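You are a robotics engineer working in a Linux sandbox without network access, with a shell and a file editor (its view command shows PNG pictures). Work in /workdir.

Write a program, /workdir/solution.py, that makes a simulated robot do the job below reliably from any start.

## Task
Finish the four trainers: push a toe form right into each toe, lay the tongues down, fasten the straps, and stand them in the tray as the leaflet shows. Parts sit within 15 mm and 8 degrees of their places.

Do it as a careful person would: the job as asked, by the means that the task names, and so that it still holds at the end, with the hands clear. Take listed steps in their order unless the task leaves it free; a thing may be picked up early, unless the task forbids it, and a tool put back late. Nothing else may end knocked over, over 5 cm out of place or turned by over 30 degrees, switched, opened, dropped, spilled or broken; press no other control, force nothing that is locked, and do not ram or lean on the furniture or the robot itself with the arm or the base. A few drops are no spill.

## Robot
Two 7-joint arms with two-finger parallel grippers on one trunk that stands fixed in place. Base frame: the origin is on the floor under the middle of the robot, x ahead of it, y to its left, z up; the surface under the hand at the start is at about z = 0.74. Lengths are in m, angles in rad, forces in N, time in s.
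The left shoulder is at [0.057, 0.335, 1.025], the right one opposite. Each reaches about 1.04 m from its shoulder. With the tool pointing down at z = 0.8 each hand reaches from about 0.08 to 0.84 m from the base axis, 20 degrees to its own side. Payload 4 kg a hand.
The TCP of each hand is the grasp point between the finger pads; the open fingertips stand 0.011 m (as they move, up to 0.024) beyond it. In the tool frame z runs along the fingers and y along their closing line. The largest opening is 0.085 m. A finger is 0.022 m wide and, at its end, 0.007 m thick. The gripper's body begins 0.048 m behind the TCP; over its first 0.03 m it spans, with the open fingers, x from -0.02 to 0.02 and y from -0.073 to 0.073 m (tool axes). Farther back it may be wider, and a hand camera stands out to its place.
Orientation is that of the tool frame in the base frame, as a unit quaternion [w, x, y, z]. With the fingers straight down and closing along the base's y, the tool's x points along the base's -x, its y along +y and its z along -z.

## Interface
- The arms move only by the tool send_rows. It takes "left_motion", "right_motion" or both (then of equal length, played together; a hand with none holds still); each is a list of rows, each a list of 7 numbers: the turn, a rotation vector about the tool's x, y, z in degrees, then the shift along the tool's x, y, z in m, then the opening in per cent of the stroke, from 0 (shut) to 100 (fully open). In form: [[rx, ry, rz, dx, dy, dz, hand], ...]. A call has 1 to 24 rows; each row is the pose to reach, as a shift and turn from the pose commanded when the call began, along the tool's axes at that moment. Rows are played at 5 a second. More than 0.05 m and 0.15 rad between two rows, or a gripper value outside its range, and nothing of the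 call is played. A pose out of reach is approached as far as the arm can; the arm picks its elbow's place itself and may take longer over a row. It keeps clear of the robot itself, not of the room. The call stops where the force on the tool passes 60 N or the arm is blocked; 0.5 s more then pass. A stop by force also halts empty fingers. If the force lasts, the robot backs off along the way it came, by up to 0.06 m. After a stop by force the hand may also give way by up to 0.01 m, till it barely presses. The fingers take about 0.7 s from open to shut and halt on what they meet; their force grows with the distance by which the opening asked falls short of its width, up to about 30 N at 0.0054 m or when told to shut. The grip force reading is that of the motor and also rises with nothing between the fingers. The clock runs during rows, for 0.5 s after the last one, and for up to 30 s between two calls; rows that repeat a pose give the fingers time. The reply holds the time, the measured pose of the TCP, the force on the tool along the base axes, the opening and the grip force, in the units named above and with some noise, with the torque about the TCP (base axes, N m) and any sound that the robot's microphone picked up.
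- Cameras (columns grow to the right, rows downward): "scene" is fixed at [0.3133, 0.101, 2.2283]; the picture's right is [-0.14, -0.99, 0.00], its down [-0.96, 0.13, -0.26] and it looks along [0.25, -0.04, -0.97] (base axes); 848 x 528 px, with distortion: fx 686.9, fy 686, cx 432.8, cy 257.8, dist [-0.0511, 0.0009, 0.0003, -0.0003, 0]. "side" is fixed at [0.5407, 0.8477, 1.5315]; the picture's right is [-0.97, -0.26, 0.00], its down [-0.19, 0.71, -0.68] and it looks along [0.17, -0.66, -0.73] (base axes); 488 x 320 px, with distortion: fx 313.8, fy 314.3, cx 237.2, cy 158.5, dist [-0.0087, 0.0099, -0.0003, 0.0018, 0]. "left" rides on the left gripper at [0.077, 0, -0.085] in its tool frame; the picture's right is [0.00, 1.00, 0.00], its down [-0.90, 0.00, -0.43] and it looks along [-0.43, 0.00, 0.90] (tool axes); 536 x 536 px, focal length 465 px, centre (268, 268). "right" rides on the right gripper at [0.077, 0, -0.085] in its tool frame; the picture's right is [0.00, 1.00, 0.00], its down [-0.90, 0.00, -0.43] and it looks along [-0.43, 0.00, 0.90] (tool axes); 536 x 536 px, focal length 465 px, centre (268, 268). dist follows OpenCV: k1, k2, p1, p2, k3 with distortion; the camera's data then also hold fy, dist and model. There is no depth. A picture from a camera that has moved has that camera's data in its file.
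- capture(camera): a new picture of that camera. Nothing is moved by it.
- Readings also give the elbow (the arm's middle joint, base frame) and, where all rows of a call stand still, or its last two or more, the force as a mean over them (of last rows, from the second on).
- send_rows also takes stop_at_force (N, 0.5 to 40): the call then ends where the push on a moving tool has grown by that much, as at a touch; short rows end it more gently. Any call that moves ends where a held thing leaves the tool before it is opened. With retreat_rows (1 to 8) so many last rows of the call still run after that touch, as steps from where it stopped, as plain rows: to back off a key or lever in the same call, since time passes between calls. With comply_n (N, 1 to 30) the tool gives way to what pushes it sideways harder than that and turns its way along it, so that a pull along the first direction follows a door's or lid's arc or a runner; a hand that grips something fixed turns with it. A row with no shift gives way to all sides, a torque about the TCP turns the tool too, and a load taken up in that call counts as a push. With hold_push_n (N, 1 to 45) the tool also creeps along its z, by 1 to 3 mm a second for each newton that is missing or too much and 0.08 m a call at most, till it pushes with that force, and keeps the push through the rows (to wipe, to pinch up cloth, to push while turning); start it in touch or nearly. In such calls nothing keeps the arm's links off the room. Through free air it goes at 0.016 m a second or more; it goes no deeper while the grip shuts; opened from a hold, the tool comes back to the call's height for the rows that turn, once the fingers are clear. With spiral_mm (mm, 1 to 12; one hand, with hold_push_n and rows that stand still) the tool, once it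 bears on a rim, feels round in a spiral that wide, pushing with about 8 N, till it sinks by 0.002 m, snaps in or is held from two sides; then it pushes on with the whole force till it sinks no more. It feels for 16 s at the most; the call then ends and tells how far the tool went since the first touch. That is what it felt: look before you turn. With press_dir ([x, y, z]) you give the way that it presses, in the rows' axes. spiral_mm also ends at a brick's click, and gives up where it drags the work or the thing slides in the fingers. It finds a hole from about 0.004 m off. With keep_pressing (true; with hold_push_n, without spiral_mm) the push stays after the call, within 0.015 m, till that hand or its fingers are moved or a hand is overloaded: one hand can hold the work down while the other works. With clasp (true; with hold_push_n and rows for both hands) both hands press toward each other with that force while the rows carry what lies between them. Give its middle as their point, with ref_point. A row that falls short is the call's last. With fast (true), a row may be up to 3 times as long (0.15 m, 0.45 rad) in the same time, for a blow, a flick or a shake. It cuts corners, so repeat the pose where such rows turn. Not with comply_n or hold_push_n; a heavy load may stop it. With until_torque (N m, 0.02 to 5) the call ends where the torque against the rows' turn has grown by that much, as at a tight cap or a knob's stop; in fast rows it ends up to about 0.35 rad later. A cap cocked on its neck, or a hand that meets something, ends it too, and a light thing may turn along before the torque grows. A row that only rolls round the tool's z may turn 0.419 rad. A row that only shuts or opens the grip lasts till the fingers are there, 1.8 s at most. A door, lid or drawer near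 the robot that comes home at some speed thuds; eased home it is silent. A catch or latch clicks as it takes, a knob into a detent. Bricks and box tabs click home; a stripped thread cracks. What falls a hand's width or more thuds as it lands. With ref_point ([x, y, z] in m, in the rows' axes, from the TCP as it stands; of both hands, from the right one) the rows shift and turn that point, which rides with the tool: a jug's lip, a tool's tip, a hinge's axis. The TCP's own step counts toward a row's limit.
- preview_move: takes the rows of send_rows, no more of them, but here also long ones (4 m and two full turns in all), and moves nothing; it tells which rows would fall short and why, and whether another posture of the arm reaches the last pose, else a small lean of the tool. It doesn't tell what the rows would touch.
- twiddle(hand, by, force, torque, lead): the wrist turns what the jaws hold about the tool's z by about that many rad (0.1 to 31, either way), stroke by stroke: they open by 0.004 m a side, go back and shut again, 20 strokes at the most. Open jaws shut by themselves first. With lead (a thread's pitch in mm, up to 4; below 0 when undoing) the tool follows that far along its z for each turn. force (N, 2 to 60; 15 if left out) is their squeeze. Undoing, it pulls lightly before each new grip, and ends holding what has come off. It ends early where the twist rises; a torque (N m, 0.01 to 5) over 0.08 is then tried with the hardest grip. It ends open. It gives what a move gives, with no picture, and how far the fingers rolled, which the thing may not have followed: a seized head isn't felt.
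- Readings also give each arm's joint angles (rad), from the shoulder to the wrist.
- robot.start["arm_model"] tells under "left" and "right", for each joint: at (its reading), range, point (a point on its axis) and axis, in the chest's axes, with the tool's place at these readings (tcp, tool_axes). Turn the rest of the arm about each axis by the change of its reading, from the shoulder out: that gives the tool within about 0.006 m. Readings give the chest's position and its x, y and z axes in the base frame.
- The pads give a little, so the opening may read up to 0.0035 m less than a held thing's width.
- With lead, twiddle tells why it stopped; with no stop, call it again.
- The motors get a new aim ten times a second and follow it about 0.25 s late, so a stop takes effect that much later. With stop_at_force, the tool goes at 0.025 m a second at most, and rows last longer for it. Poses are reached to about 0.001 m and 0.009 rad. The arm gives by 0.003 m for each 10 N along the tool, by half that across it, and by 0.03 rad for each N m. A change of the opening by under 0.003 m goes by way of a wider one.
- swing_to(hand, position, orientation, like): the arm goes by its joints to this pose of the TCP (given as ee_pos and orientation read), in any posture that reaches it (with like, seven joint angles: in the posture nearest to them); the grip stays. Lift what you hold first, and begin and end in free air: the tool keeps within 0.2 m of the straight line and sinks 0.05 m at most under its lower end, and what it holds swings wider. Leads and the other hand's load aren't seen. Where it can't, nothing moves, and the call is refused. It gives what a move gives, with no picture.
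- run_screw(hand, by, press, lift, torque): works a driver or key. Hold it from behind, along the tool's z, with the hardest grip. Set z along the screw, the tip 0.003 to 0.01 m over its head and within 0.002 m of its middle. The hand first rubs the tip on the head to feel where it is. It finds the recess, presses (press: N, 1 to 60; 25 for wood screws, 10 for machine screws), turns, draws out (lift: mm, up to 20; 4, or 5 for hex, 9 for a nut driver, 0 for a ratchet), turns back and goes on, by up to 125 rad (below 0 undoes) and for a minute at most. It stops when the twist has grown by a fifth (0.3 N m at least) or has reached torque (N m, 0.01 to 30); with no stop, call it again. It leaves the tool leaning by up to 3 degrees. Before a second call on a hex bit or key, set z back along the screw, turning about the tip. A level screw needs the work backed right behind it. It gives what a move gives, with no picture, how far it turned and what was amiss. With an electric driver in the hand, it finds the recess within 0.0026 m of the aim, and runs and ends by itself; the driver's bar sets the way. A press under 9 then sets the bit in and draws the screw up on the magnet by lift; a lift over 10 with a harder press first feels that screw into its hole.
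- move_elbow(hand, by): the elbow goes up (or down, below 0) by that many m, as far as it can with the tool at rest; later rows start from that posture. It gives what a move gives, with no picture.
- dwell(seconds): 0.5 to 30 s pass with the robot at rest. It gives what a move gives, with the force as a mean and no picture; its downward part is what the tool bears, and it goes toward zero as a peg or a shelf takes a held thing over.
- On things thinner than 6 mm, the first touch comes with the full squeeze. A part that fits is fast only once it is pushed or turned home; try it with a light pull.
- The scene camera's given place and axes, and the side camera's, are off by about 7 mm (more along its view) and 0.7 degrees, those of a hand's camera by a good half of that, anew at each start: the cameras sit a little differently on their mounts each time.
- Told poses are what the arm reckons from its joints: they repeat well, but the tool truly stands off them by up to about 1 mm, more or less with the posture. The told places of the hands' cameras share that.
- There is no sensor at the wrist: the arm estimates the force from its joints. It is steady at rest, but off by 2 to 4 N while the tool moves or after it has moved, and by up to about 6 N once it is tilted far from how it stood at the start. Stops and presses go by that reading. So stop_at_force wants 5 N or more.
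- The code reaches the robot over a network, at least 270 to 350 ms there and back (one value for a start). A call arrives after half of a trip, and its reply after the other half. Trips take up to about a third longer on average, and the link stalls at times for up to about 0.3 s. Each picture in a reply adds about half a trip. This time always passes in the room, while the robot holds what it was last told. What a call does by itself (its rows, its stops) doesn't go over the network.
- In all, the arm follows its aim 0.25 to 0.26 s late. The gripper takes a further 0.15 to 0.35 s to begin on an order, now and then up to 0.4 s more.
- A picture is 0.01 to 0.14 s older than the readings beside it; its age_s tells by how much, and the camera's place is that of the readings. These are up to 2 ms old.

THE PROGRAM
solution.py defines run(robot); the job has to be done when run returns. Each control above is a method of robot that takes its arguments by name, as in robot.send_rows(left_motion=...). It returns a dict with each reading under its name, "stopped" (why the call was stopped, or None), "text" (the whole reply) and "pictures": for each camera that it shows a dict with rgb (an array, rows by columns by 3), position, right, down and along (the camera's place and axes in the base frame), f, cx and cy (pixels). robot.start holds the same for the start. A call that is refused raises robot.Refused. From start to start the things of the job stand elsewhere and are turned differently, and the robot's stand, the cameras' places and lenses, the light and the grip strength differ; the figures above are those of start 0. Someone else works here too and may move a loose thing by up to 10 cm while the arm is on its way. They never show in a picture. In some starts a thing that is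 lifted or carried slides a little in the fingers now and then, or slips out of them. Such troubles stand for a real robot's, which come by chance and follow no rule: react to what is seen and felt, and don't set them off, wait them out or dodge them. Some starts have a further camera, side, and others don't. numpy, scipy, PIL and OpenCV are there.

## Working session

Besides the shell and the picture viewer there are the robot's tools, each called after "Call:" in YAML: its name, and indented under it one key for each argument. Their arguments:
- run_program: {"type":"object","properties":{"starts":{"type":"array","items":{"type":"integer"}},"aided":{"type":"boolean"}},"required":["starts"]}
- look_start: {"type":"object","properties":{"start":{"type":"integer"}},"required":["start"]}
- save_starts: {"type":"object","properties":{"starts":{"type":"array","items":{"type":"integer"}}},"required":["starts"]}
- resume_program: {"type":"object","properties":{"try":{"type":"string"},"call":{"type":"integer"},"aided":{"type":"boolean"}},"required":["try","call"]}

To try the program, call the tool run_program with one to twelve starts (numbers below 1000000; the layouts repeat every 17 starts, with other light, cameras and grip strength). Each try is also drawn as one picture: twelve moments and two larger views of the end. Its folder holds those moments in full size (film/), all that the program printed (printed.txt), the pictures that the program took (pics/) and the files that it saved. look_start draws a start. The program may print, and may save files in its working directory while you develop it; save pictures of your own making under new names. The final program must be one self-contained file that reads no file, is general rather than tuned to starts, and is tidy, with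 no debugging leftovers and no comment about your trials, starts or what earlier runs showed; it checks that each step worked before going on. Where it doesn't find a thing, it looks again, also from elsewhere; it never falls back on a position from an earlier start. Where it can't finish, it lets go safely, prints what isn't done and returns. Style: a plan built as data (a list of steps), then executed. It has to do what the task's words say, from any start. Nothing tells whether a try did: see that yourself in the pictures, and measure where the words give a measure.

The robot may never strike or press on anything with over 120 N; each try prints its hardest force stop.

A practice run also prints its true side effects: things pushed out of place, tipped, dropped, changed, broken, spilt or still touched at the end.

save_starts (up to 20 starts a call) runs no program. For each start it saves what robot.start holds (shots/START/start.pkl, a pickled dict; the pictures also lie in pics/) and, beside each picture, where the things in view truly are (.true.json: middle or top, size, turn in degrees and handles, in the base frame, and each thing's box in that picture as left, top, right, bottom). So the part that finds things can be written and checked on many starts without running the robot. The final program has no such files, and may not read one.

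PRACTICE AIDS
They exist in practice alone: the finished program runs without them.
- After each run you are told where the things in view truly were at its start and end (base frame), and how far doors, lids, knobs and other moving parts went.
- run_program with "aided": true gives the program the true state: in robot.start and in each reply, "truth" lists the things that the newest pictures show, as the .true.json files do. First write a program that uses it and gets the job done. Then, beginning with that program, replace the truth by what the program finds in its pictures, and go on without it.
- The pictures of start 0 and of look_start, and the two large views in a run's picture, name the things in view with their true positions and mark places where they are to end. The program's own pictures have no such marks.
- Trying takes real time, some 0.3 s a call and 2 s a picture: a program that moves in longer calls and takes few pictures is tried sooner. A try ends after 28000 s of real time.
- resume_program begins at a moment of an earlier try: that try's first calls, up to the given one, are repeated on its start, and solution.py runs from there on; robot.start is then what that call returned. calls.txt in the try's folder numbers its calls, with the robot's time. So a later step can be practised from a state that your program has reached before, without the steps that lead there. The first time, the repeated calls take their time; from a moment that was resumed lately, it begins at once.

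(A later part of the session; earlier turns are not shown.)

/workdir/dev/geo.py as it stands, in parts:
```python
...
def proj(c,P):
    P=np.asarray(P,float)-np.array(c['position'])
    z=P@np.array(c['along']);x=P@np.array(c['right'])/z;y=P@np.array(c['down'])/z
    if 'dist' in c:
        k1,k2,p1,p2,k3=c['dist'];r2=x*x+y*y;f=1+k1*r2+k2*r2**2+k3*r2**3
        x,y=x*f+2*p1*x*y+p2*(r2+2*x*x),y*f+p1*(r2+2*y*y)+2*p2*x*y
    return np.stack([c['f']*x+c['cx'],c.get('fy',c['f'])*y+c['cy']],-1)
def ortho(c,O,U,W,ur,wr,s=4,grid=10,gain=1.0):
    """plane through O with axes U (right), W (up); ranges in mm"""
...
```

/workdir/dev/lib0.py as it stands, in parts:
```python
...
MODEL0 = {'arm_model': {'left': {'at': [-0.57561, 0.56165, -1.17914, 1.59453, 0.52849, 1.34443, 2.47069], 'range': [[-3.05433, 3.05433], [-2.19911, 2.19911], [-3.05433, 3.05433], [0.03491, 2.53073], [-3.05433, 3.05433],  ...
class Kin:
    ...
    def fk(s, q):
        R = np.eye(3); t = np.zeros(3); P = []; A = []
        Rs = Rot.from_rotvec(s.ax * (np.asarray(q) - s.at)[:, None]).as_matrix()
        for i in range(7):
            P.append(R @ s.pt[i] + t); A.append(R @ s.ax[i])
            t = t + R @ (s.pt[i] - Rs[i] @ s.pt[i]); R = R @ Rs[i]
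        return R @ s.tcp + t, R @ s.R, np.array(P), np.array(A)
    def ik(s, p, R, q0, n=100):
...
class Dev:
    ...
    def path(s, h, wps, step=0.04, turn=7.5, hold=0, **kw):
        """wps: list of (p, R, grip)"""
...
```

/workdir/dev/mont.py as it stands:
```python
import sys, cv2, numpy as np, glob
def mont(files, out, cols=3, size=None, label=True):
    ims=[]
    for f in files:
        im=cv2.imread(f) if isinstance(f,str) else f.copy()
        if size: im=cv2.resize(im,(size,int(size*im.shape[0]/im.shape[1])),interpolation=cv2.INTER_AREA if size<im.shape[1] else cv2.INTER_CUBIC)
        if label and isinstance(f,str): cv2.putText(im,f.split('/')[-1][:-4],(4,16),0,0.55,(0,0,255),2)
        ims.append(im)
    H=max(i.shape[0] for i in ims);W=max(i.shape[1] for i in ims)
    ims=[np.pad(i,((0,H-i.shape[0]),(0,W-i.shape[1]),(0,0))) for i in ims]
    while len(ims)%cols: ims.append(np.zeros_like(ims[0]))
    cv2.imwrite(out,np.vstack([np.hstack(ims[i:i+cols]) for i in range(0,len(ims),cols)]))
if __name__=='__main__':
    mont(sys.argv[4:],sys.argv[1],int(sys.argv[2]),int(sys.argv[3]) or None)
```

View /workdir/v/a.png

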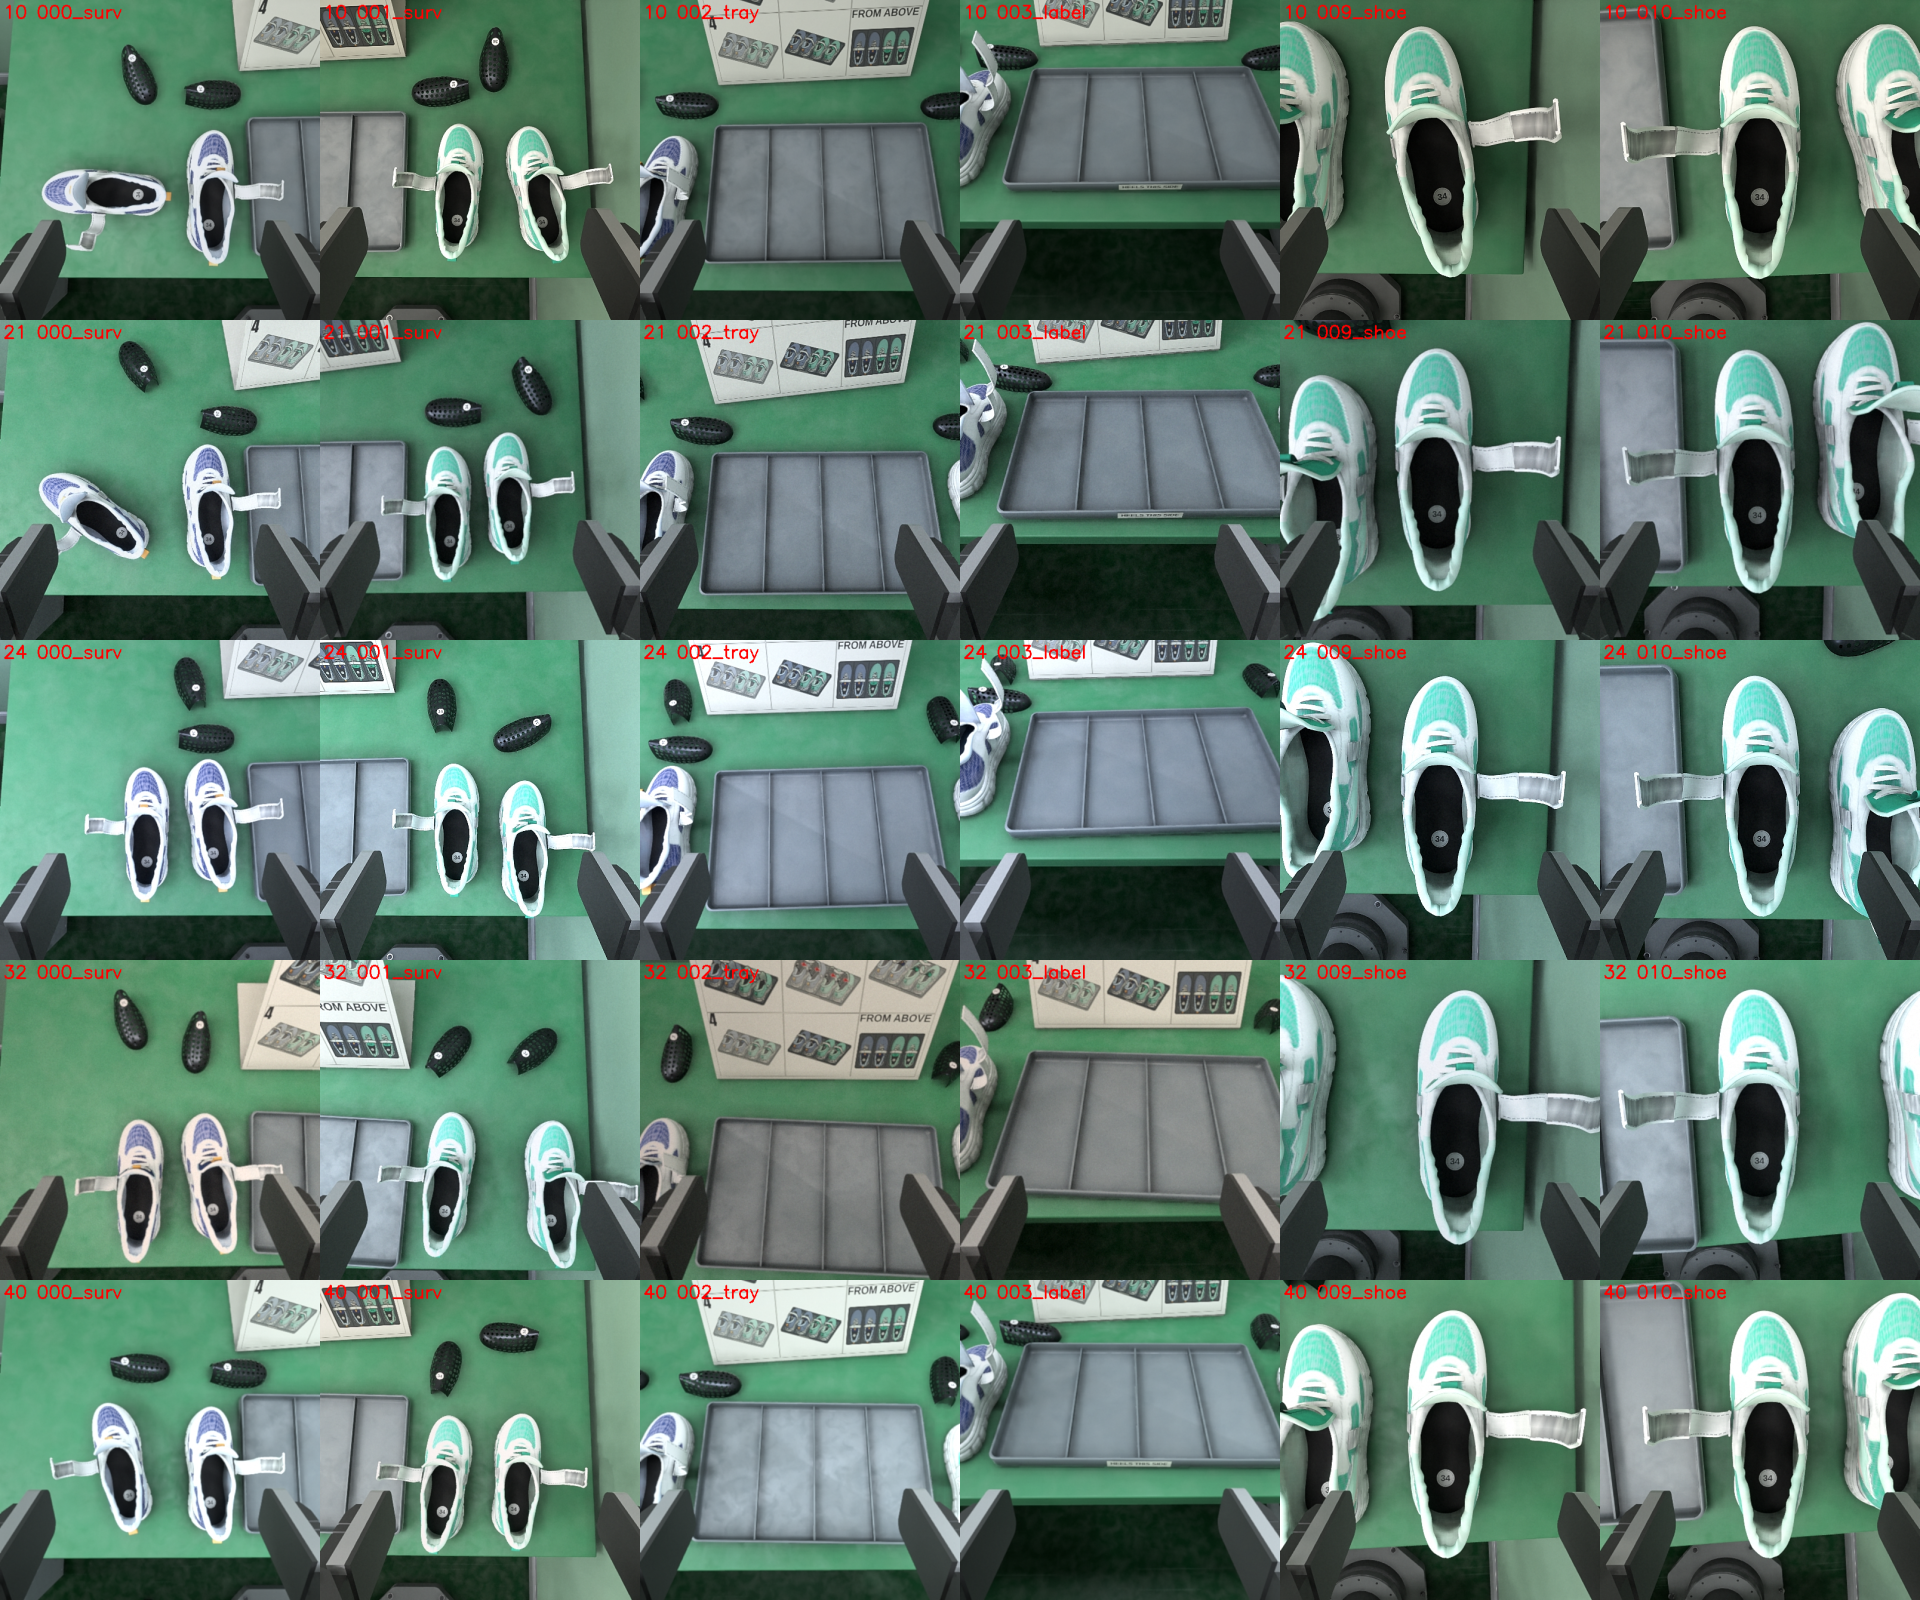

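```bash
cd /workdir; cat > /tmp/t.py <<'PY'
import sys; sys.path.insert(0,'dev')
from lib0 import *
import glob
np.set_printoptions(precision=2,suppress=True,linewidth=200)
for s in (12,10,21):
    L=pickle.load(open(f'runs/008_start{s}/jl.pkl','rb'))
    for h,q0,(p0,R0),(p1,R1),q1,text in L:
        K=Kin(MODEL0,h); q=np.array(q0)
        rv=Rot.from_matrix(R0.T@R1).as_rotvec()
        for t in np.linspace(0,1,30): q,e=K.ik(p0+(p1-p0)*t,R0@Rot.from_rotvec(rv*t).as_matrix(),q,10)
        print(s,h[0],np.array(q1),'dls-q',q-q1,'elb',K.fk(q1)[2][3],(K.fk(q)[2][3]-K.fk(q1)[2][3])*100,'reach' in text)
PY
python3 /tmp/t.py; python3 - <<'PY'
import json,pickle,numpy as np
for s in range(17):
    T={}
    import glob
    for f in glob.glob(f'/workdir/shots/{s}/pics/*.true.json'):
        j=json.load(open(f)); j=j['things'] if isinstance(j,dict) and 'things' in j else j
        for t in j:
            if 'centre' in t: T[(t['name'],round(t['centre'][0],2),round(t['centre'][1],2))]=t
    if s==0: print([ (t['name']) for t in T.values()]); print([t for t in T.values() if 'leaflet' in t['name'] or 'tray' in t['name']])
    print(s,' '.join(f"{''.join(w[0] for w in t['name'].split())}({t['centre'][0]:.2f},{t['centre'][1]:.2f},{(t['yaw']+90+180)%360-180:.0f})" for t in sorted(T.values(),key=lambda t:(t['name'][-4:],-t['centre'][1])) if t['name'].endswith(('trainer','form','tray','leaflet'))))
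PY
```

```text
12 l [ 0.27  0.22 -0.37  1.54  0.67  0.84 -0.93] dls-q [-0.03  0.   -0.03  0.    0.02  0.   -0.01] elb [0.15 0.31 1.44] [ 0.14  0.21 -0.02] False
12 l [ 0.79  0.28 -0.47  2.48  1.7   1.08 -2.66] dls-q [-0.    0.01 -0.01 -0.   -0.    0.01  0.  ] elb [0.15 0.25 1.43] [ 0.2  -0.15 -0.07] False
12 l [-0.66  0.54 -0.82  1.65  0.55  0.81 -0.36] dls-q [ 0.18 -0.08  0.29  0.01 -0.23 -0.06  0.19] elb [0.22 0.47 1.39] [-0.24 -4.4   1.44] False
12 l [-0.85  0.66 -0.79  1.44  0.53  0.9  -0.17] dls-q [ 0.   -0.01  0.    0.01  0.01 -0.01 -0.01] elb [0.22 0.53 1.36] [-0.1  -0.14  0.13] False
12 l [-0.47  1.01 -0.74  0.79  0.64  0.97 -0.04] dls-q [-0.    0.   -0.01 -0.    0.01  0.    0.  ] elb [0.37 0.5  1.25] [-0.02  0.09 -0.04] False
12 l [-0.24  0.82 -0.65  1.17  0.74  0.81 -0.52] dls-q [ 0.01 -0.    0.02 -0.   -0.03 -0.    0.02] elb [0.35 0.41 1.32] [-0.04 -0.33  0.13] False
12 l [-0.97 -0.27 -0.7   1.97 -0.34  0.96  0.39] dls-q [-0.05 -0.01 -0.03 -0.   -0.02  0.01  0.03] elb [-0.01  0.24  1.43] [ 0.23 -0.73 -0.13] False
12 r [ 0.87  0.45  0.04  1.2   0.63  1.03 -1.04] dls-q [-0.01 -0.   -0.    0.   -0.01 -0.01  0.01] elb [ 0.18 -0.19  1.4 ] [ 0.01 -0.17  0.06] False
12 r [-0.18  0.48 -0.1   1.55  0.02  0.77  0.08] dls-q [-0.    0.   -0.01 -0.    0.01  0.   -0.01] elb [ 0.25 -0.37  1.4 ] [ 0.12 -0.12 -0.07] False
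12 r [ 0.16  0.47 -0.04  1.56  0.12  0.77 -0.28] dls-q [-0.    0.   -0.01 -0.    0.    0.    0.  ] elb [ 0.25 -0.3   1.4 ] [ 0.11 -0.07 -0.05] False
12 r [ 0.23  0.86  0.    0.92  0.15  0.85 -0.3 ] dls-q [ 0.   -0.   -0.    0.01  0.01 -0.01 -0.01] elb [ 0.37 -0.26  1.3 ] [-0.06  0.06  0.06] False
12 r [-0.11  0.75 -0.11  1.15  0.08  0.72  0.  ] dls-q [-0.    0.   -0.   -0.    0.01 -0.   -0.01] elb [ 0.34 -0.37  1.33] [ 0.03 -0.05 -0.04] False
12 r [-0.18 -0.2  -0.14  1.99 -0.05  0.9   0.06] dls-q [-0.01  0.   -0.01 -0.01 -0.01  0.01  0.01] elb [-0.02 -0.32  1.44] [0.17 0.1  0.03] False
10 l [ 0.45  0.2  -0.14  1.55  0.59  0.81 -0.87] dls-q [-0.01 -0.   -0.01  0.01  0.   -0.01 -0.  ] elb [0.14 0.3  1.44] [0.02 0.08 0.  ] False
10 l [ 0.94  0.27 -0.27  2.48  1.71  1.02 -2.67] dls-q [ 0.01  0.    0.   -0.   -0.01 -0.    0.01] elb [0.13 0.25 1.43] [-0.06 -0.05 -0.  ] False
10 l [-0.47  0.63 -0.65  1.42  0.46  0.88 -0.21] dls-q [ 0.07 -0.03  0.12  0.01 -0.09 -0.03  0.06] elb [0.27 0.45 1.37] [-0.21 -1.87  0.71] False
10 l [-0.29  0.76 -0.22  1.05  0.47  1.16 -1.04] dls-q [-0.   -0.01  0.    0.01 -0.   -0.01 -0.  ] elb [0.34 0.42 1.33] [-0.17  0.02  0.15] False
10 l [-0.65  0.89 -0.65  1.34  0.75  0.28 -0.24] dls-q [-0.    0.   -0.    0.    0.   -0.01  0.  ] elb [0.31 0.53 1.29] [-0.03  0.11 -0.05] False
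10 l [-0.27  0.95 -0.64  0.89  0.66  0.92 -0.28] dls-q [-0.   -0.   -0.    0.01 -0.   -0.01  0.  ] elb [0.39 0.43 1.27] [-0.12  0.1   0.12] False
10 l [-0.98 -0.27 -0.7   1.97 -0.35  0.96  0.39] dls-q [-0.05 -0.01 -0.03 -0.   -0.02  0.01  0.04] elb [-0.01  0.24  1.43] [ 0.32 -0.64 -0.1 ] False
10 r [ 0.89  0.45  0.07  1.2   0.6   1.02 -1.03] dls-q [-0.   -0.   -0.    0.01 -0.01 -0.01  0.01] elb [ 0.18 -0.19  1.4 ] [-0.   -0.14  0.05] False
10 r [-0.16  0.54 -0.1   1.44  0.02  0.81  0.08] dls-q [ 0.    0.   -0.   -0.    0.01  0.   -0.01] elb [ 0.27 -0.37  1.39] [ 0.08 -0.   -0.05] False
10 r [ 0.2   0.56 -0.    1.39  0.12  0.85 -0.31] dls-q [ 0.    0.   -0.    0.    0.   -0.   -0.01] elb [ 0.28 -0.29  1.38] [ 0.02  0.06 -0.02] False
10 r [ 0.22  0.91  0.01  0.83  0.13  0.9  -0.27] dls-q [-0.   -0.   -0.    0.01  0.   -0.01 -0.  ] elb [ 0.38 -0.26  1.28] [-0.09 -0.08  0.14] False
10 r [-0.02  0.78 -0.13  1.38  0.63  0.2  -0.61] dls-q [ 0.08 -0.01  0.14  0.01 -0.45 -0.04  0.39] elb [ 0.36 -0.34  1.32] [-0.25  2.29  0.24] False
10 r [-0.61 -0.21 -0.46  1.97 -0.19  0.93  0.22] dls-q [-0.02 -0.   -0.02  0.   -0.01 -0.    0.01] elb [-0.02 -0.28  1.44] [ 0.01  0.22 -0.02] False
21 l [ 0.48  0.2  -0.11  1.56  0.58  0.8  -0.86] dls-q [-0.01 -0.   -0.01 -0.    0.    0.   -0.  ] elb [0.14 0.3  1.44] [-0.01  0.08  0.01] False
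21 l [ 0.97  0.26 -0.25  2.48  1.7   1.02 -2.67] dls-q [ 0.01  0.    0.01 -0.   -0.   -0.    0.  ] elb [0.13 0.24 1.43] [-0.04 -0.07 -0.01] False
21 l [-0.43  0.63 -0.61  1.41  0.47  0.89 -0.3 ] dls-q [ 0.08 -0.04  0.15  0.01 -0.12 -0.04  0.08] elb [0.28 0.44 1.37] [-0.29 -2.24  0.8 ] False
21 l [-0.37  0.69 -0.25  1.19  0.46  1.06 -0.95] dls-q [-0.01  0.   -0.   -0.01  0.    0.01  0.  ] elb [0.31 0.43 1.35] [-0.    0.17 -0.05] False
21 l [-0.56  1.03 -0.67  1.03  0.66  0.43 -0.08] dls-q [-0.    0.   -0.    0.    0.01 -0.   -0.01] elb [0.36 0.52 1.25] [-0.01  0.02 -0.  ] False
21 l [-0.21  0.88 -0.56  1.    0.61  0.85 -0.35] dls-q [-0.  0.  0.  0. -0. -0.  0.] elb [0.37 0.4  1.3 ] [ 0.    0.09 -0.03] False
21 l [-0.83 -0.25 -0.61  1.98 -0.28  0.94  0.32] dls-q [-0.04 -0.   -0.03 -0.   -0.02  0.01  0.02] elb [-0.02  0.26  1.43] [ 0.2  -0.49 -0.05] False
21 r [ 0.86  0.45  0.04  1.19  0.62  1.03 -1.04] dls-q [-0.   -0.01 -0.    0.01  0.   -0.01  0.  ] elb [ 0.18 -0.19  1.4 ] [-0.08 -0.19  0.1 ] False
21 r [-0.08  0.58 -0.13  1.37  0.1   0.84 -0.06] dls-q [-0.    0.   -0.01 -0.01  0.01  0.01 -0.01] elb [ 0.29 -0.35  1.38] [ 0.12 -0.05 -0.09] False
21 r [ 0.17  0.55 -0.08  1.43  0.16  0.83 -0.31] dls-q [ 0.    0.   -0.   -0.01  0.    0.01 -0.01] elb [ 0.28 -0.3   1.38] [ 0.02  0.02 -0.01] False
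21 r [ 0.15  0.87 -0.05  0.89  0.17  0.85 -0.25] dls-q [-0.    0.   -0.01  0.    0.   -0.   -0.  ] elb [ 0.38 -0.29  1.3 ] [ 0.06 -0.13 -0.05] False
21 r [-0.18  0.76 -0.16  1.44  0.19  0.13 -0.06] dls-q [-0.01  0.   -0.01 -0.    0.01  0.   -0.01] elb [ 0.34 -0.39  1.33] [ 0.01 -0.15 -0.04] False
21 r [-0.34 -0.21 -0.26  1.99 -0.1   0.9   0.12] dls-q [-0.03  0.01 -0.03 -0.01 -0.01  0.01  0.02] elb [-0.03 -0.31  1.44] [0.34 0.18 0.06] False
['pair tray', 'blue left trainer', 'toe form', 'blue right trainer', 'toe form', 'green left trainer', 'toe form', 'green right trainer', 'toe form', 'green right strap end', 'blue left strap end', 'green right inner collar', 'blue left inner collar', 'green right strap', 'blue left strap', 'green right tongue']
[{'name': 'pair tray', 'centre': [0.652, 0.069, 0.752], 'size': [0.424, 0.262, 0.024], 'yaw': -90.0, 'tilt': 0, 'foot_top_z': [0.74, 0.764], 'box': [0, 211, 296, 470]}]
0 tf(0.89,0.48,-22) tf(0.88,0.35,162) tf(0.83,-0.15,88) tf(0.90,-0.32,94) brt(0.67,0.54,-3) blt(0.64,0.39,4) grt(0.67,-0.23,0) glt(0.64,-0.37,1) pt(0.65,0.07,0)
1 tf(0.90,0.51,61) tf(0.91,0.25,-88) tf(0.89,-0.14,90) tf(1.01,-0.32,15) brt(0.71,0.56,41) blt(0.72,0.37,0) grt(0.69,-0.19,4) glt(0.68,-0.36,12) pt(0.70,0.09,0)
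2 tf(0.85,0.58,3) tf(0.84,0.33,-92) tf(0.85,-0.16,87) tf(0.97,-0.26,2) brt(0.65,0.55,-20) blt(0.66,0.39,3) grt(0.64,-0.21,-7) glt(0.66,-0.38,22) pt(0.65,0.09,-1)
3 tf(0.97,0.45,-137) tf(0.89,0.30,-79) tf(0.85,-0.19,89) tf(0.89,-0.34,-143) brt(0.63,0.58,17) blt(0.65,0.40,4) grt(0.64,-0.20,-4) glt(0.64,-0.36,-7) pt(0.66,0.08,0)
4 tf(1.00,0.51,30) tf(0.88,0.32,-93) tf(0.89,-0.22,86) tf(0.94,-0.39,-151) brt(0.69,0.58,55) blt(0.70,0.37,2) grt(0.69,-0.22,2) glt(0.72,-0.33,2) pt(0.69,0.08,1)
5 tf(0.98,0.52,12) tf(0.89,0.30,-89) tf(0.88,-0.20,86) tf(0.91,-0.36,-123) brt(0.68,0.49,-1) blt(0.70,0.36,4) grt(0.69,-0.22,-6) glt(0.70,-0.38,-21) pt(0.71,0.08,1)
6 tf(0.91,0.49,-91) tf(0.89,0.30,-91) tf(0.90,-0.19,-11) tf(0.97,-0.32,82) brt(0.71,0.53,13) blt(0.70,0.36,0) grt(0.68,-0.20,-5) glt(0.69,-0.33,-4) pt(0.71,0.09,-1)
7 tf(1.00,0.40,14) tf(0.88,0.37,-89) tf(0.96,-0.19,5) tf(0.89,-0.35,113) brt(0.70,0.49,0) blt(0.71,0.37,4) grt(0.71,-0.23,1) glt(0.67,-0.35,1) pt(0.70,0.08,-178)
8 tf(0.89,0.49,-167) tf(0.95,0.35,-96) tf(0.90,-0.12,88) tf(0.96,-0.36,-11) brt(0.67,0.54,41) blt(0.68,0.37,-1) grt(0.68,-0.20,-2) glt(0.70,-0.36,23) pt(0.72,0.08,-2)
9 tf(0.90,0.55,170) tf(0.84,0.32,-93) tf(0.85,-0.15,94) tf(0.84,-0.38,87) brt(0.64,0.61,66) blt(0.66,0.36,-3) grt(0.65,-0.21,4) glt(0.65,-0.35,-14) pt(0.64,0.07,0)
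10 tf(0.93,0.51,-158) tf(0.90,0.36,-88) tf(0.89,-0.19,93) tf(0.95,-0.30,178) brt(0.69,0.56,86) blt(0.70,0.37,-2) grt(0.70,-0.23,-3) glt(0.70,-0.37,10) pt(0.71,0.08,1)
11 tf(0.87,0.50,-91) tf(0.84,0.29,-78) tf(0.85,-0.21,103) tf(0.89,-0.39,-91) brt(0.64,0.50,-7) blt(0.65,0.36,2) grt(0.65,-0.23,-5) glt(0.64,-0.37,-7) pt(0.65,0.07,0)
12 tf(0.90,0.48,-175) tf(0.84,0.29,-91) tf(0.88,-0.18,-85) tf(0.85,-0.36,-96) brt(0.66,0.54,9) blt(0.63,0.38,1) grt(0.66,-0.24,-1) glt(0.67,-0.42,28) pt(0.65,0.08,4)
13 tf(0.91,0.51,-159) tf(0.89,0.36,-91) tf(0.98,-0.21,-178) tf(0.88,-0.36,-115) brt(0.68,0.52,6) blt(0.71,0.37,5) grt(0.70,-0.22,-2) glt(0.67,-0.34,0) pt(0.72,0.08,0)
14 tf(0.94,0.51,138) tf(0.83,0.36,-88) tf(0.85,-0.12,87) tf(0.85,-0.33,79) brt(0.67,0.54,10) blt(0.66,0.38,0) grt(0.65,-0.21,-2) glt(0.66,-0.38,30) pt(0.65,0.07,-3)
15 tf(0.96,0.52,-160) tf(0.92,0.38,174) tf(0.90,-0.21,-35) tf(0.90,-0.38,-48) brt(0.64,0.49,-2) blt(0.65,0.37,6) grt(0.65,-0.22,-6) glt(0.64,-0.40,0) pt(0.64,0.07,177)
16 tf(0.95,0.55,-30) tf(0.88,0.31,-99) tf(0.94,-0.19,71) tf(0.98,-0.39,-136) brt(0.68,0.55,34) blt(0.68,0.37,3) grt(0.71,-0.24,2) glt(0.69,-0.38,12) pt(0.69,0.07,-1)
```

```bash
cd /workdir; cat > /tmp/t.py <<'PY'
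import sys; sys.path.insert(0,'dev')
from geo import *
import glob,json
np.set_printoptions(precision=3,suppress=True,linewidth=200)
V=pickle.load(open('dev/views9.pkl','rb'))
print(type(V), V.keys() if isinstance(V,dict) else len(V))
h=np.radians(66); X=np.array([np.cos(h),np.sin(h),0]);Y=np.array([-np.sin(h),np.cos(h),0]);O=np.array([0.644,0.607,0.74])
for k,c in (V.items() if isinstance(V,dict) else enumerate(V)):
    if isinstance(c,dict) and 'position' in c:
        d=np.array(c['position'])-O; print(k,np.round([d@X*1000,d@Y*1000,d[2]*1000]),end='; ')
zs=set()
for s in range(17):
    j=json.load(open(f'shots/{s}/pics/000_scene.true.json')); j=j['things'] if isinstance(j,dict) and 'things' in j else j
    zs|={tuple(t['foot_top_z']) for t in j if t['name']=='pair tray'}
print(zs)
r=pickle.load(open('runs/008_start12/snap_004_shoe.pkl','rb'))
for t in r['truth']: print(t)
print({k:v for k,v in r['pictures']['left'].items() if k!='rgb'})
PY
python3 /tmp/t.py | cut -c1-900 | head -30
```

```text
<class 'dict'> dict_keys(['v0', 'v1', 'v2', 'v3', 'v4', 'v5', 'v6', 'v7', 'v8', 'v9', 'v10', 'v16', 'v17', 'v18', 'v19', 'v20', 'v21', 'v22', 'v23', 'v24', 'g0', 'g50'])
v0 [  5.   1. 410.]; v1 [-145.    0.  378.]; v2 [-274.   -0.  279.]; v3 [-343.    0.  142.]; v4 [-268.  154.  228.]; v5 [-168.  290.  172.]; v6 [  0. 355.  50.]; v7 [ -1. 324. 200.]; v8 [  1. 225. 330.]; v9 [  0. 118. 390.]; v10 [154. 269. 229.]; v16 [-237. -137.  279.]; v17 [-128. -128.  359.]; v18 [-175. -301.  254.]; v19 [-215. -210.  234.]; v20 [-127. -195.  225.]; v21 [-286. -266.  225.]; v22 [-160. -129.  183.]; v23 [  33. -221.  251.]; v24 [  -7. -116.  202.]; g0 [-273. -140.  414.]; g50 [-273. -140.  414.]; {(0.74, 0.764)}
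{'name': 'pair tray', 'centre': [0.648, 0.081, 0.752], 'size': [0.424, 0.262, 0.024], 'yaw': -86.0, 'tilt': 0, 'foot_top_z': [0.74, 0.764]}
{'name': 'blue left trainer', 'centre': [0.633, 0.384, 0.793], 'size': [0.086, 0.238, 0.106], 'yaw': -89.0, 'tilt': 0, 'foot_top_z': [0.74, 0.846]}
{'name': 'toe form', 'centre': [0.895, 0.481, 0.76], 'size': [0.059, 0.115, 0.04], 'yaw': 95.0, 'tilt': 0, 'foot_top_z': [0.74, 0.78]}
{'name': 'blue right trainer', 'centre': [0.655, 0.543, 0.793], 'size': [0.086, 0.238, 0.106], 'yaw': -81.0, 'tilt': 0, 'foot_top_z': [0.74, 0.846]}
{'name': 'toe form', 'centre': [0.843, 0.291, 0.76], 'size': [0.059, 0.115, 0.04], 'yaw': 179.0, 'tilt': 0, 'foot_top_z': [0.74, 0.78]}
{'name': 'green left trainer', 'centre': [0.665, -0.417, 0.793], 'size': [0.086, 0.238, 0.106], 'yaw': -62.0, 'tilt': 0, 'foot_top_z': [0.74, 0.846]}
{'name': 'toe form', 'centre': [0.877, -0.185, 0.76], 'size': [0.059, 0.115, 0.04], 'yaw': -175.0, 'tilt': 0, 'foot_top_z': [0.74, 0.78]}
{'name': 'green right trainer', 'centre': [0.661, -0.245, 0.793], 'size': [0.086, 0.238, 0.106], 'yaw': -91.0, 'tilt': 0, 'foot_top_z': [0.74, 0.846]}
{'name': 'toe form', 'centre': [0.851, -0.359, 0.76], 'size': [0.059, 0.115, 0.04], 'yaw': 174.0, 'tilt': 0, 'foot_top_z': [0.74, 0.78]}
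{'name': 'blue left strap end', 'centre': [0.638, 0.307, 0.88], 'moves': 'turns', 'axis': [1.0, 0.02, 0.0], 'pivot': [0.637, 0.32, 0.851], 'now': 68.8, 'shut_open': [0.0, 70.0]}
{'name': 'blue left tongue', 'centre': [0.656, 0.386, 0.845], 'handles': [[0.66, 0.386, 0.872]], 'moves': 'turns', 'axis': [-0.02, 1.0, 0.0], 'pivot': [0.664, 0.386, 0.808], 'now': 60.0, 'shut_open': [0.0, 75.0]}
{'name': 'blue left inner collar', 'centre': [0.599, 0.356, 0.812], 'moves': 'turns', 'axis': [0.99, -0.07, -0.09], 'pivot': [0.605, 0.351, 0.798], 'now': -0.0, 'shut_open': [0.0, 28.0]}
{'name': 'blue left strap', 'centre': [0.637, 0.325, 0.824], 'handles': [[0.637, 0.319, 0.843]], 'moves': 'turns', 'axis': [1.0, 0.02, 0.0], 'pivot': [0.636, 0.346, 0.802], 'now': 86.0, 'shut_open': [0.0, 88.0]}
{'name': 'blue left outer collar', 'centre': [0.597, 0.413, 0.812], 'moves': 'turns', 'axis': [-0.99, -0.11, 0.09], 'pivot': [0.604, 0.418, 0.798], 'now': -0.0, 'shut_open': [0.0, 28.0]}
{'name': 'blue right outer collar', 'centre': [0.625, 0.508, 0.812], 'moves': 'turns', 'axis': [0.99, 0.07, -0.09], 'pivot': [0.632, 0.505, 0.798], 'now': -0.0, 'shut_open': [0.0, 28.0]}
{'name': 'blue right tongue', 'centre': [0.678, 0.546, 0.845], 'handles': [[0.681, 0.546, 0.872]], 'moves': 'turns', 'axis': [-0.16, 0.99, 0.0], 'pivot': [0.685, 0.547, 0.808], 'now': 60.0, 'shut_open': [0.0, 75.0]}
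{'position': array([0.645, 0.384, 1.076]), 'right': array([ 0.02 , -1.   ,  0.001]), 'down': array([-0.995, -0.02 ,  0.094]), 'along': array([-0.094, -0.003, -0.996]), 'f': 465.3, 'cx': 268.0, 'cy': 268.0, 'age_s': 0.087}
```

```bash
cd /workdir; cat > /tmp/t.py <<'PY'
import sys; sys.path.insert(0,'dev')
from geo import *
from mont import mont
V=pickle.load(open('dev/views9.pkl','rb'))
h=np.radians(66); X=np.array([np.cos(h),np.sin(h),0]);Y=np.array([-np.sin(h),np.cos(h),0]);O=np.array([0.644,0.607,0.74]);Z=np.array([0,0,1.])
ims=[ortho(V['v0'],O+Z*z/1000,X,Y,(-130,130),(-55,55),s=3.5) for z in (24,55,85)]
ims.append(ortho(V['v1'],O+Z*24/1000,X,Y,(-130,130),(-55,55),s=3.5))
ims.append(ortho(V['v6'],O,X,Z,(-130,130),(-10,150),s=3.5))
ims.append(ortho(V['v6'],O+Y*0.03,X,Z,(-130,130),(-10,150),s=3.5))
cv2.imwrite('v/a.png',np.vstack([np.hstack(ims[i:i+2]) for i in (0,2,4)]));print('ok')
PY
python3 /tmp/t.py
```

```text
ok
```

View /workdir/v/a.png

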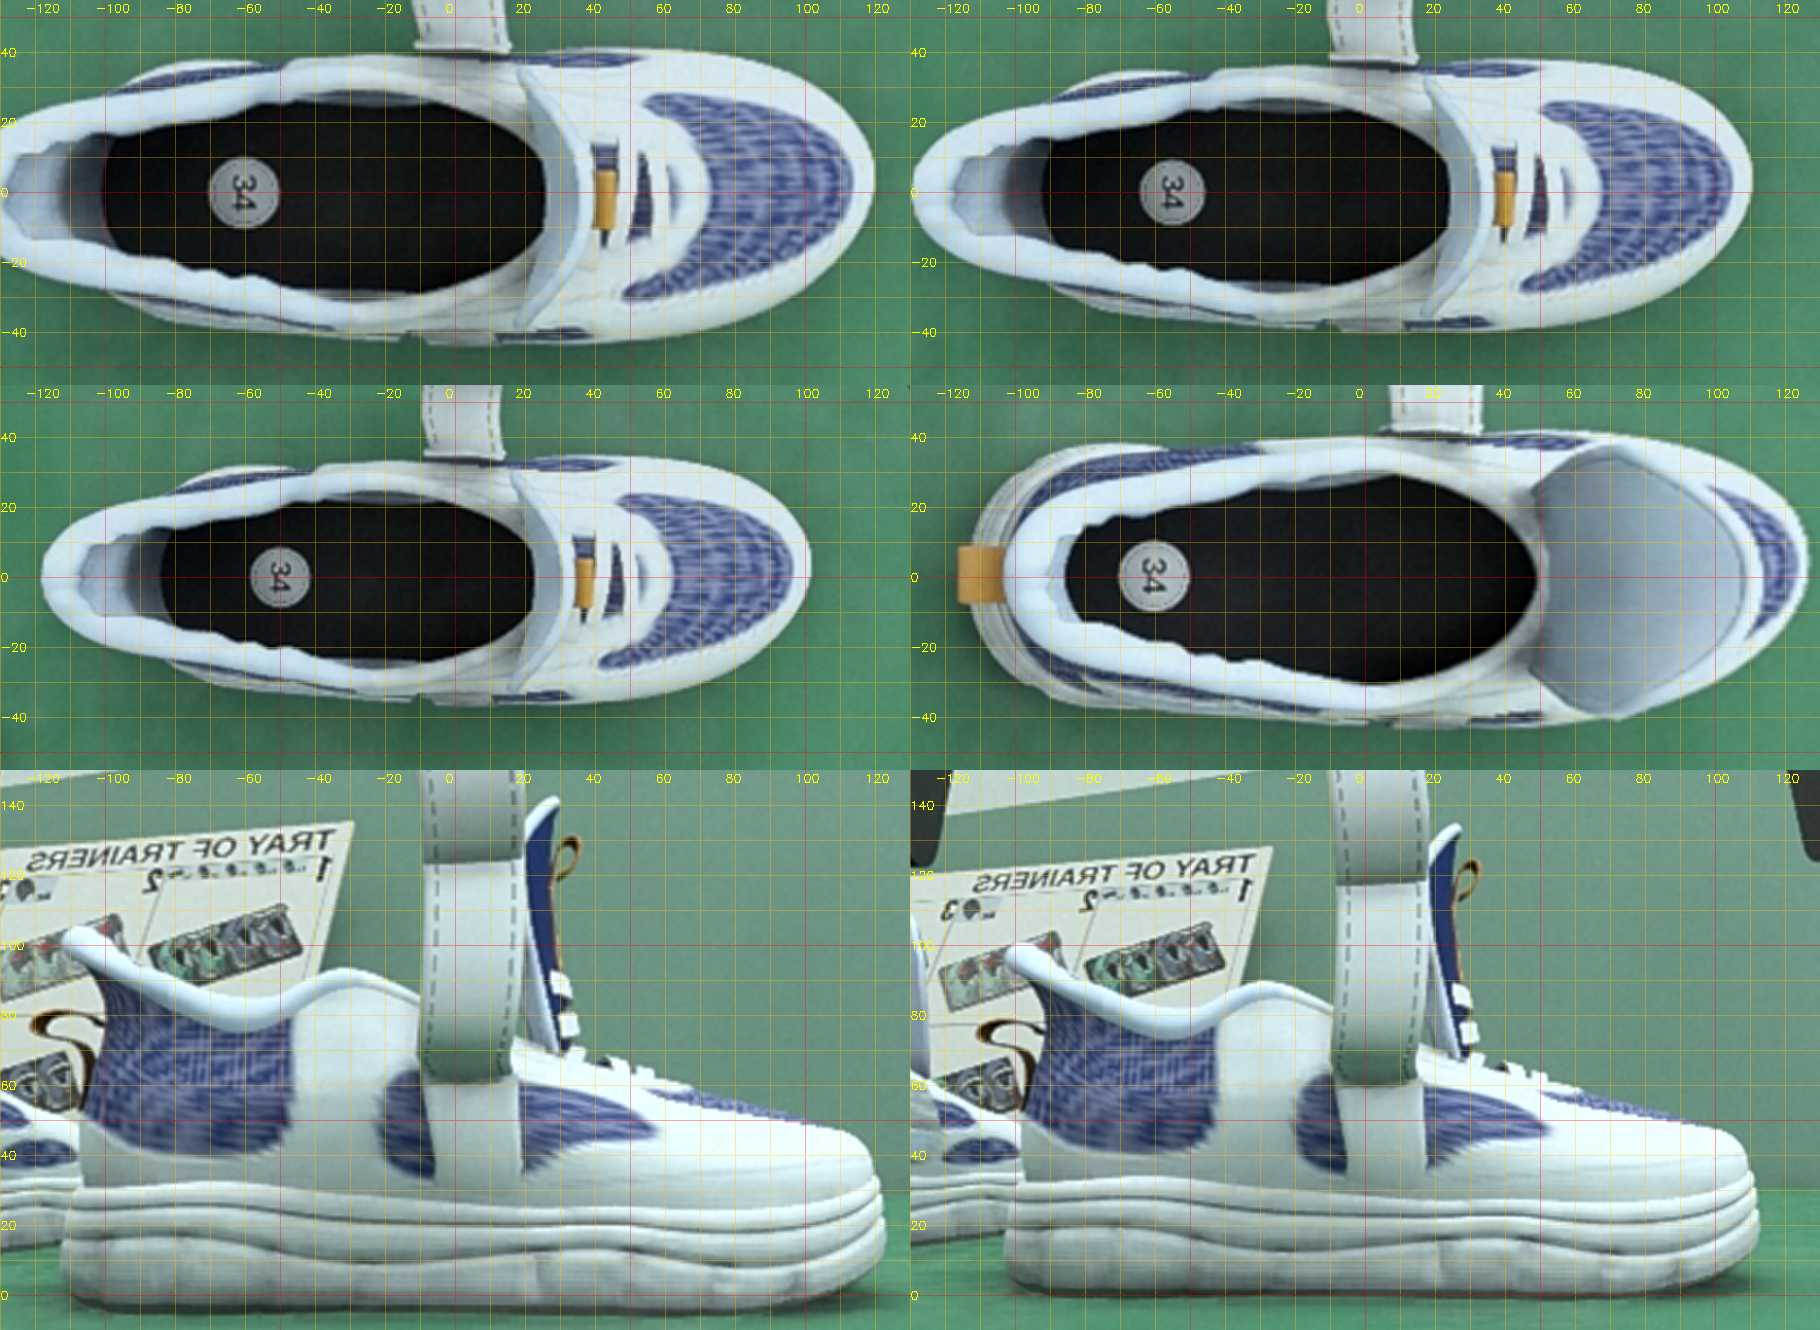

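```bash
ls -la /workdir/v/a.png
```

```text
-rw-r--r-- 1 agent agent 3057394 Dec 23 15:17 /workdir/v/a.png
```

```bash
cd /workdir
cat > /tmp/t.py <<'PY'
import sys; sys.path.insert(0,'dev')
from geo import *
import glob
np.set_printoptions(precision=2,suppress=True,linewidth=250)
def fr(t):
    h=np.radians(t['yaw']+90);c,s=np.cos(h),np.sin(h)
    return lambda x,y,z: np.array([t['centre'][0]+(c*x-s*y)/1000,t['centre'][1]+(s*x+c*y)/1000,0.74+z/1000])
for s in (10,12,21,24,32,40):
  for k,h in ((0,'left'),(1,'right')):
    r=pickle.load(open(f'runs/008_start{s}/snap_00{k}_surv.pkl','rb')); c=r['pictures'][h]; im=cv2.blur(c['rgb'].astype(np.float32),(5,5))+8
    a=np.log(im[...,1]/im[...,0]);b=np.log(im[...,1]/im[...,2]); m=(a+b>0.5)&(b>0.12)&(im[...,1]>50)
    ref=np.median(im[m],0); n=np.log(im/ref*[0.56,1,0.70])
    F=np.dstack([n[...,1]-n[...,0],n[...,1]-n[...,2],np.exp(n[...,1])])
    T={t['name']:t for t in r['truth'] if t['centre'][1]*(1-2*k)>0 or 'tray' in t['name']}
    S=fr(T['blue left trainer' if k==0 else 'green right trainer']);Fm=fr(T['toe form']);Tr=fr(T['pair tray'])
    def at(P):
        u,v=np.clip(proj(c,P).astype(int),0,535); return F[v,u]
    print(s,h[0],ref.astype(int),'white',at(S(70,31,45)),'mesh',at(S(85,0,52)),'ins',at(S(-30,0,24))[2].round(2),'form',at(Fm(10,0,30))[2].round(2),'tray',at(Tr(50,170*(1-2*k),3)),'leaf',F[8,500] if k==0 else '', 'wall' if k else '',at(np.array([0.85,-0.5,0.85])) if k else '')
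for s in range(17):
    st=pickle.load(open(f'shots/{s}/start.pkl','rb')); o=[]
    for h in ('left','right'):
        im=cv2.blur(st['pictures'][h]['rgb'].astype(np.float32),(5,5))+8
        a=np.log(im[...,1]/im[...,0]);b=np.log(im[...,1]/im[...,2]); m=(a+b>0.5)&(b>0.12)&(im[...,1]>70)
        o.append((np.median(im[m],0).astype(int).tolist() if m.sum()>2000 else None))
    print(s,o,end='; ')
PY
python3 /tmp/t.py
```

```text
10 l [ 93 155 117] white [0.11 0.07 1.5 ] mesh [ 0.14 -0.18  0.91] ins 0.2 form 0.3 tray [0.15 0.05 0.86] leaf [0.09 0.12 1.36]  
10 r [ 75 122  86] white [0.23 0.06 2.03] mesh [0.51 0.13 1.7 ] ins 0.26 form 0.45 tray [0.11 0.03 1.34] leaf  wall [0.3  0.2  1.24]
12 l [100 162 124] white [0.09 0.09 1.53] mesh [ 0.12 -0.17  0.95] ins 0.25 form 0.37 tray [0.13 0.06 0.94] leaf [0.09 0.11 0.89]  
12 r [100 171 135] white [0.05 0.12 1.53] mesh [0.45 0.12 1.53] ins 0.29 form 0.33 tray [0.13 0.05 1.18] leaf  wall [0.3  0.21 1.11]
21 l [ 99 169 134] white [0.07 0.12 1.51] mesh [ 0.12 -0.15  0.96] ins 0.23 form 0.36 tray [0.14 0.06 0.83] leaf [0.09 0.14 1.39]  
21 r [ 72 126  97] white [0.43 0.13 1.89] mesh [0.65 0.18 1.65] ins 0.24 form 0.36 tray [0.1  0.03 1.33] leaf  wall [0.27 0.19 1.3 ]
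24 l [108 186 153] white [0.05 0.16 1.4 ] mesh [ 0.13 -0.18  0.84] ins 0.22 form 0.35 tray [0.15 0.07 0.8 ] leaf [0.07 0.14 1.28]  
24 r [ 94 169 134] white [-0.01  0.13  1.55] mesh [0.57 0.13 1.54] ins 0.26 form 0.47 tray [0.11 0.04 1.22] leaf  wall [0.27 0.19 1.23]
32 l [103 160 119] white [0.07 0.11 1.51] mesh [ 0.19 -0.22  0.83] ins 0.28 form 0.56 tray [0.12 0.13 0.44] leaf [0.16 0.09 0.65]  
32 r [ 88 154 119] white [0.07 0.09 1.68] mesh [0.56 0.15 1.61] ins 0.27 form 0.32 tray [0.09 0.08 0.93] leaf  wall [0.29 0.2  1.16]
40 l [ 97 168 128] white [0.03 0.09 1.56] mesh [ 0.15 -0.22  0.9 ] ins 0.29 form 0.42 tray [0.12 0.05 1.06] leaf [0.07 0.12 1.5 ]  
40 r [ 90 150 110] white [0.16 0.13 1.31] mesh [0.42 0.11 1.64] ins 0.25 form 0.41 tray [0.11 0.03 1.22] leaf  wall [0.29 0.2  1.2 ]
0 [[111, 189, 146], [76, 136, 103]]; 1 [[105, 177, 135], [90, 149, 106]]; 2 [[81, 137, 96], [95, 159, 115]]; 3 [[89, 151, 108], [66, 110, 78]]; 4 [[103, 174, 125], [93, 161, 115]]; 5 [[110, 175, 124], [79, 130, 89]]; 6 [[100, 173, 138], [89, 158, 129]]; 7 [[103, 176, 138], [82, 145, 112]]; 8 [[104, 181, 140], [97, 160, 117]]; 9 [[80, 144, 108], [111, 181, 133]]; 10 [[106, 177, 134], [89, 147, 104]]; 11 [[87, 151, 109], [70, 117, 85]]; 12 [[111, 180, 140], [91, 157, 124]]; 13 [[115, 205, 161], [89, 143, 102]]; 14 [[95, 153, 112], [93, 155, 113]]; 15 [[88, 151, 111], [96, 151, 100]]; 16 [[93, 161, 123], [88, 149, 107]]; 
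```

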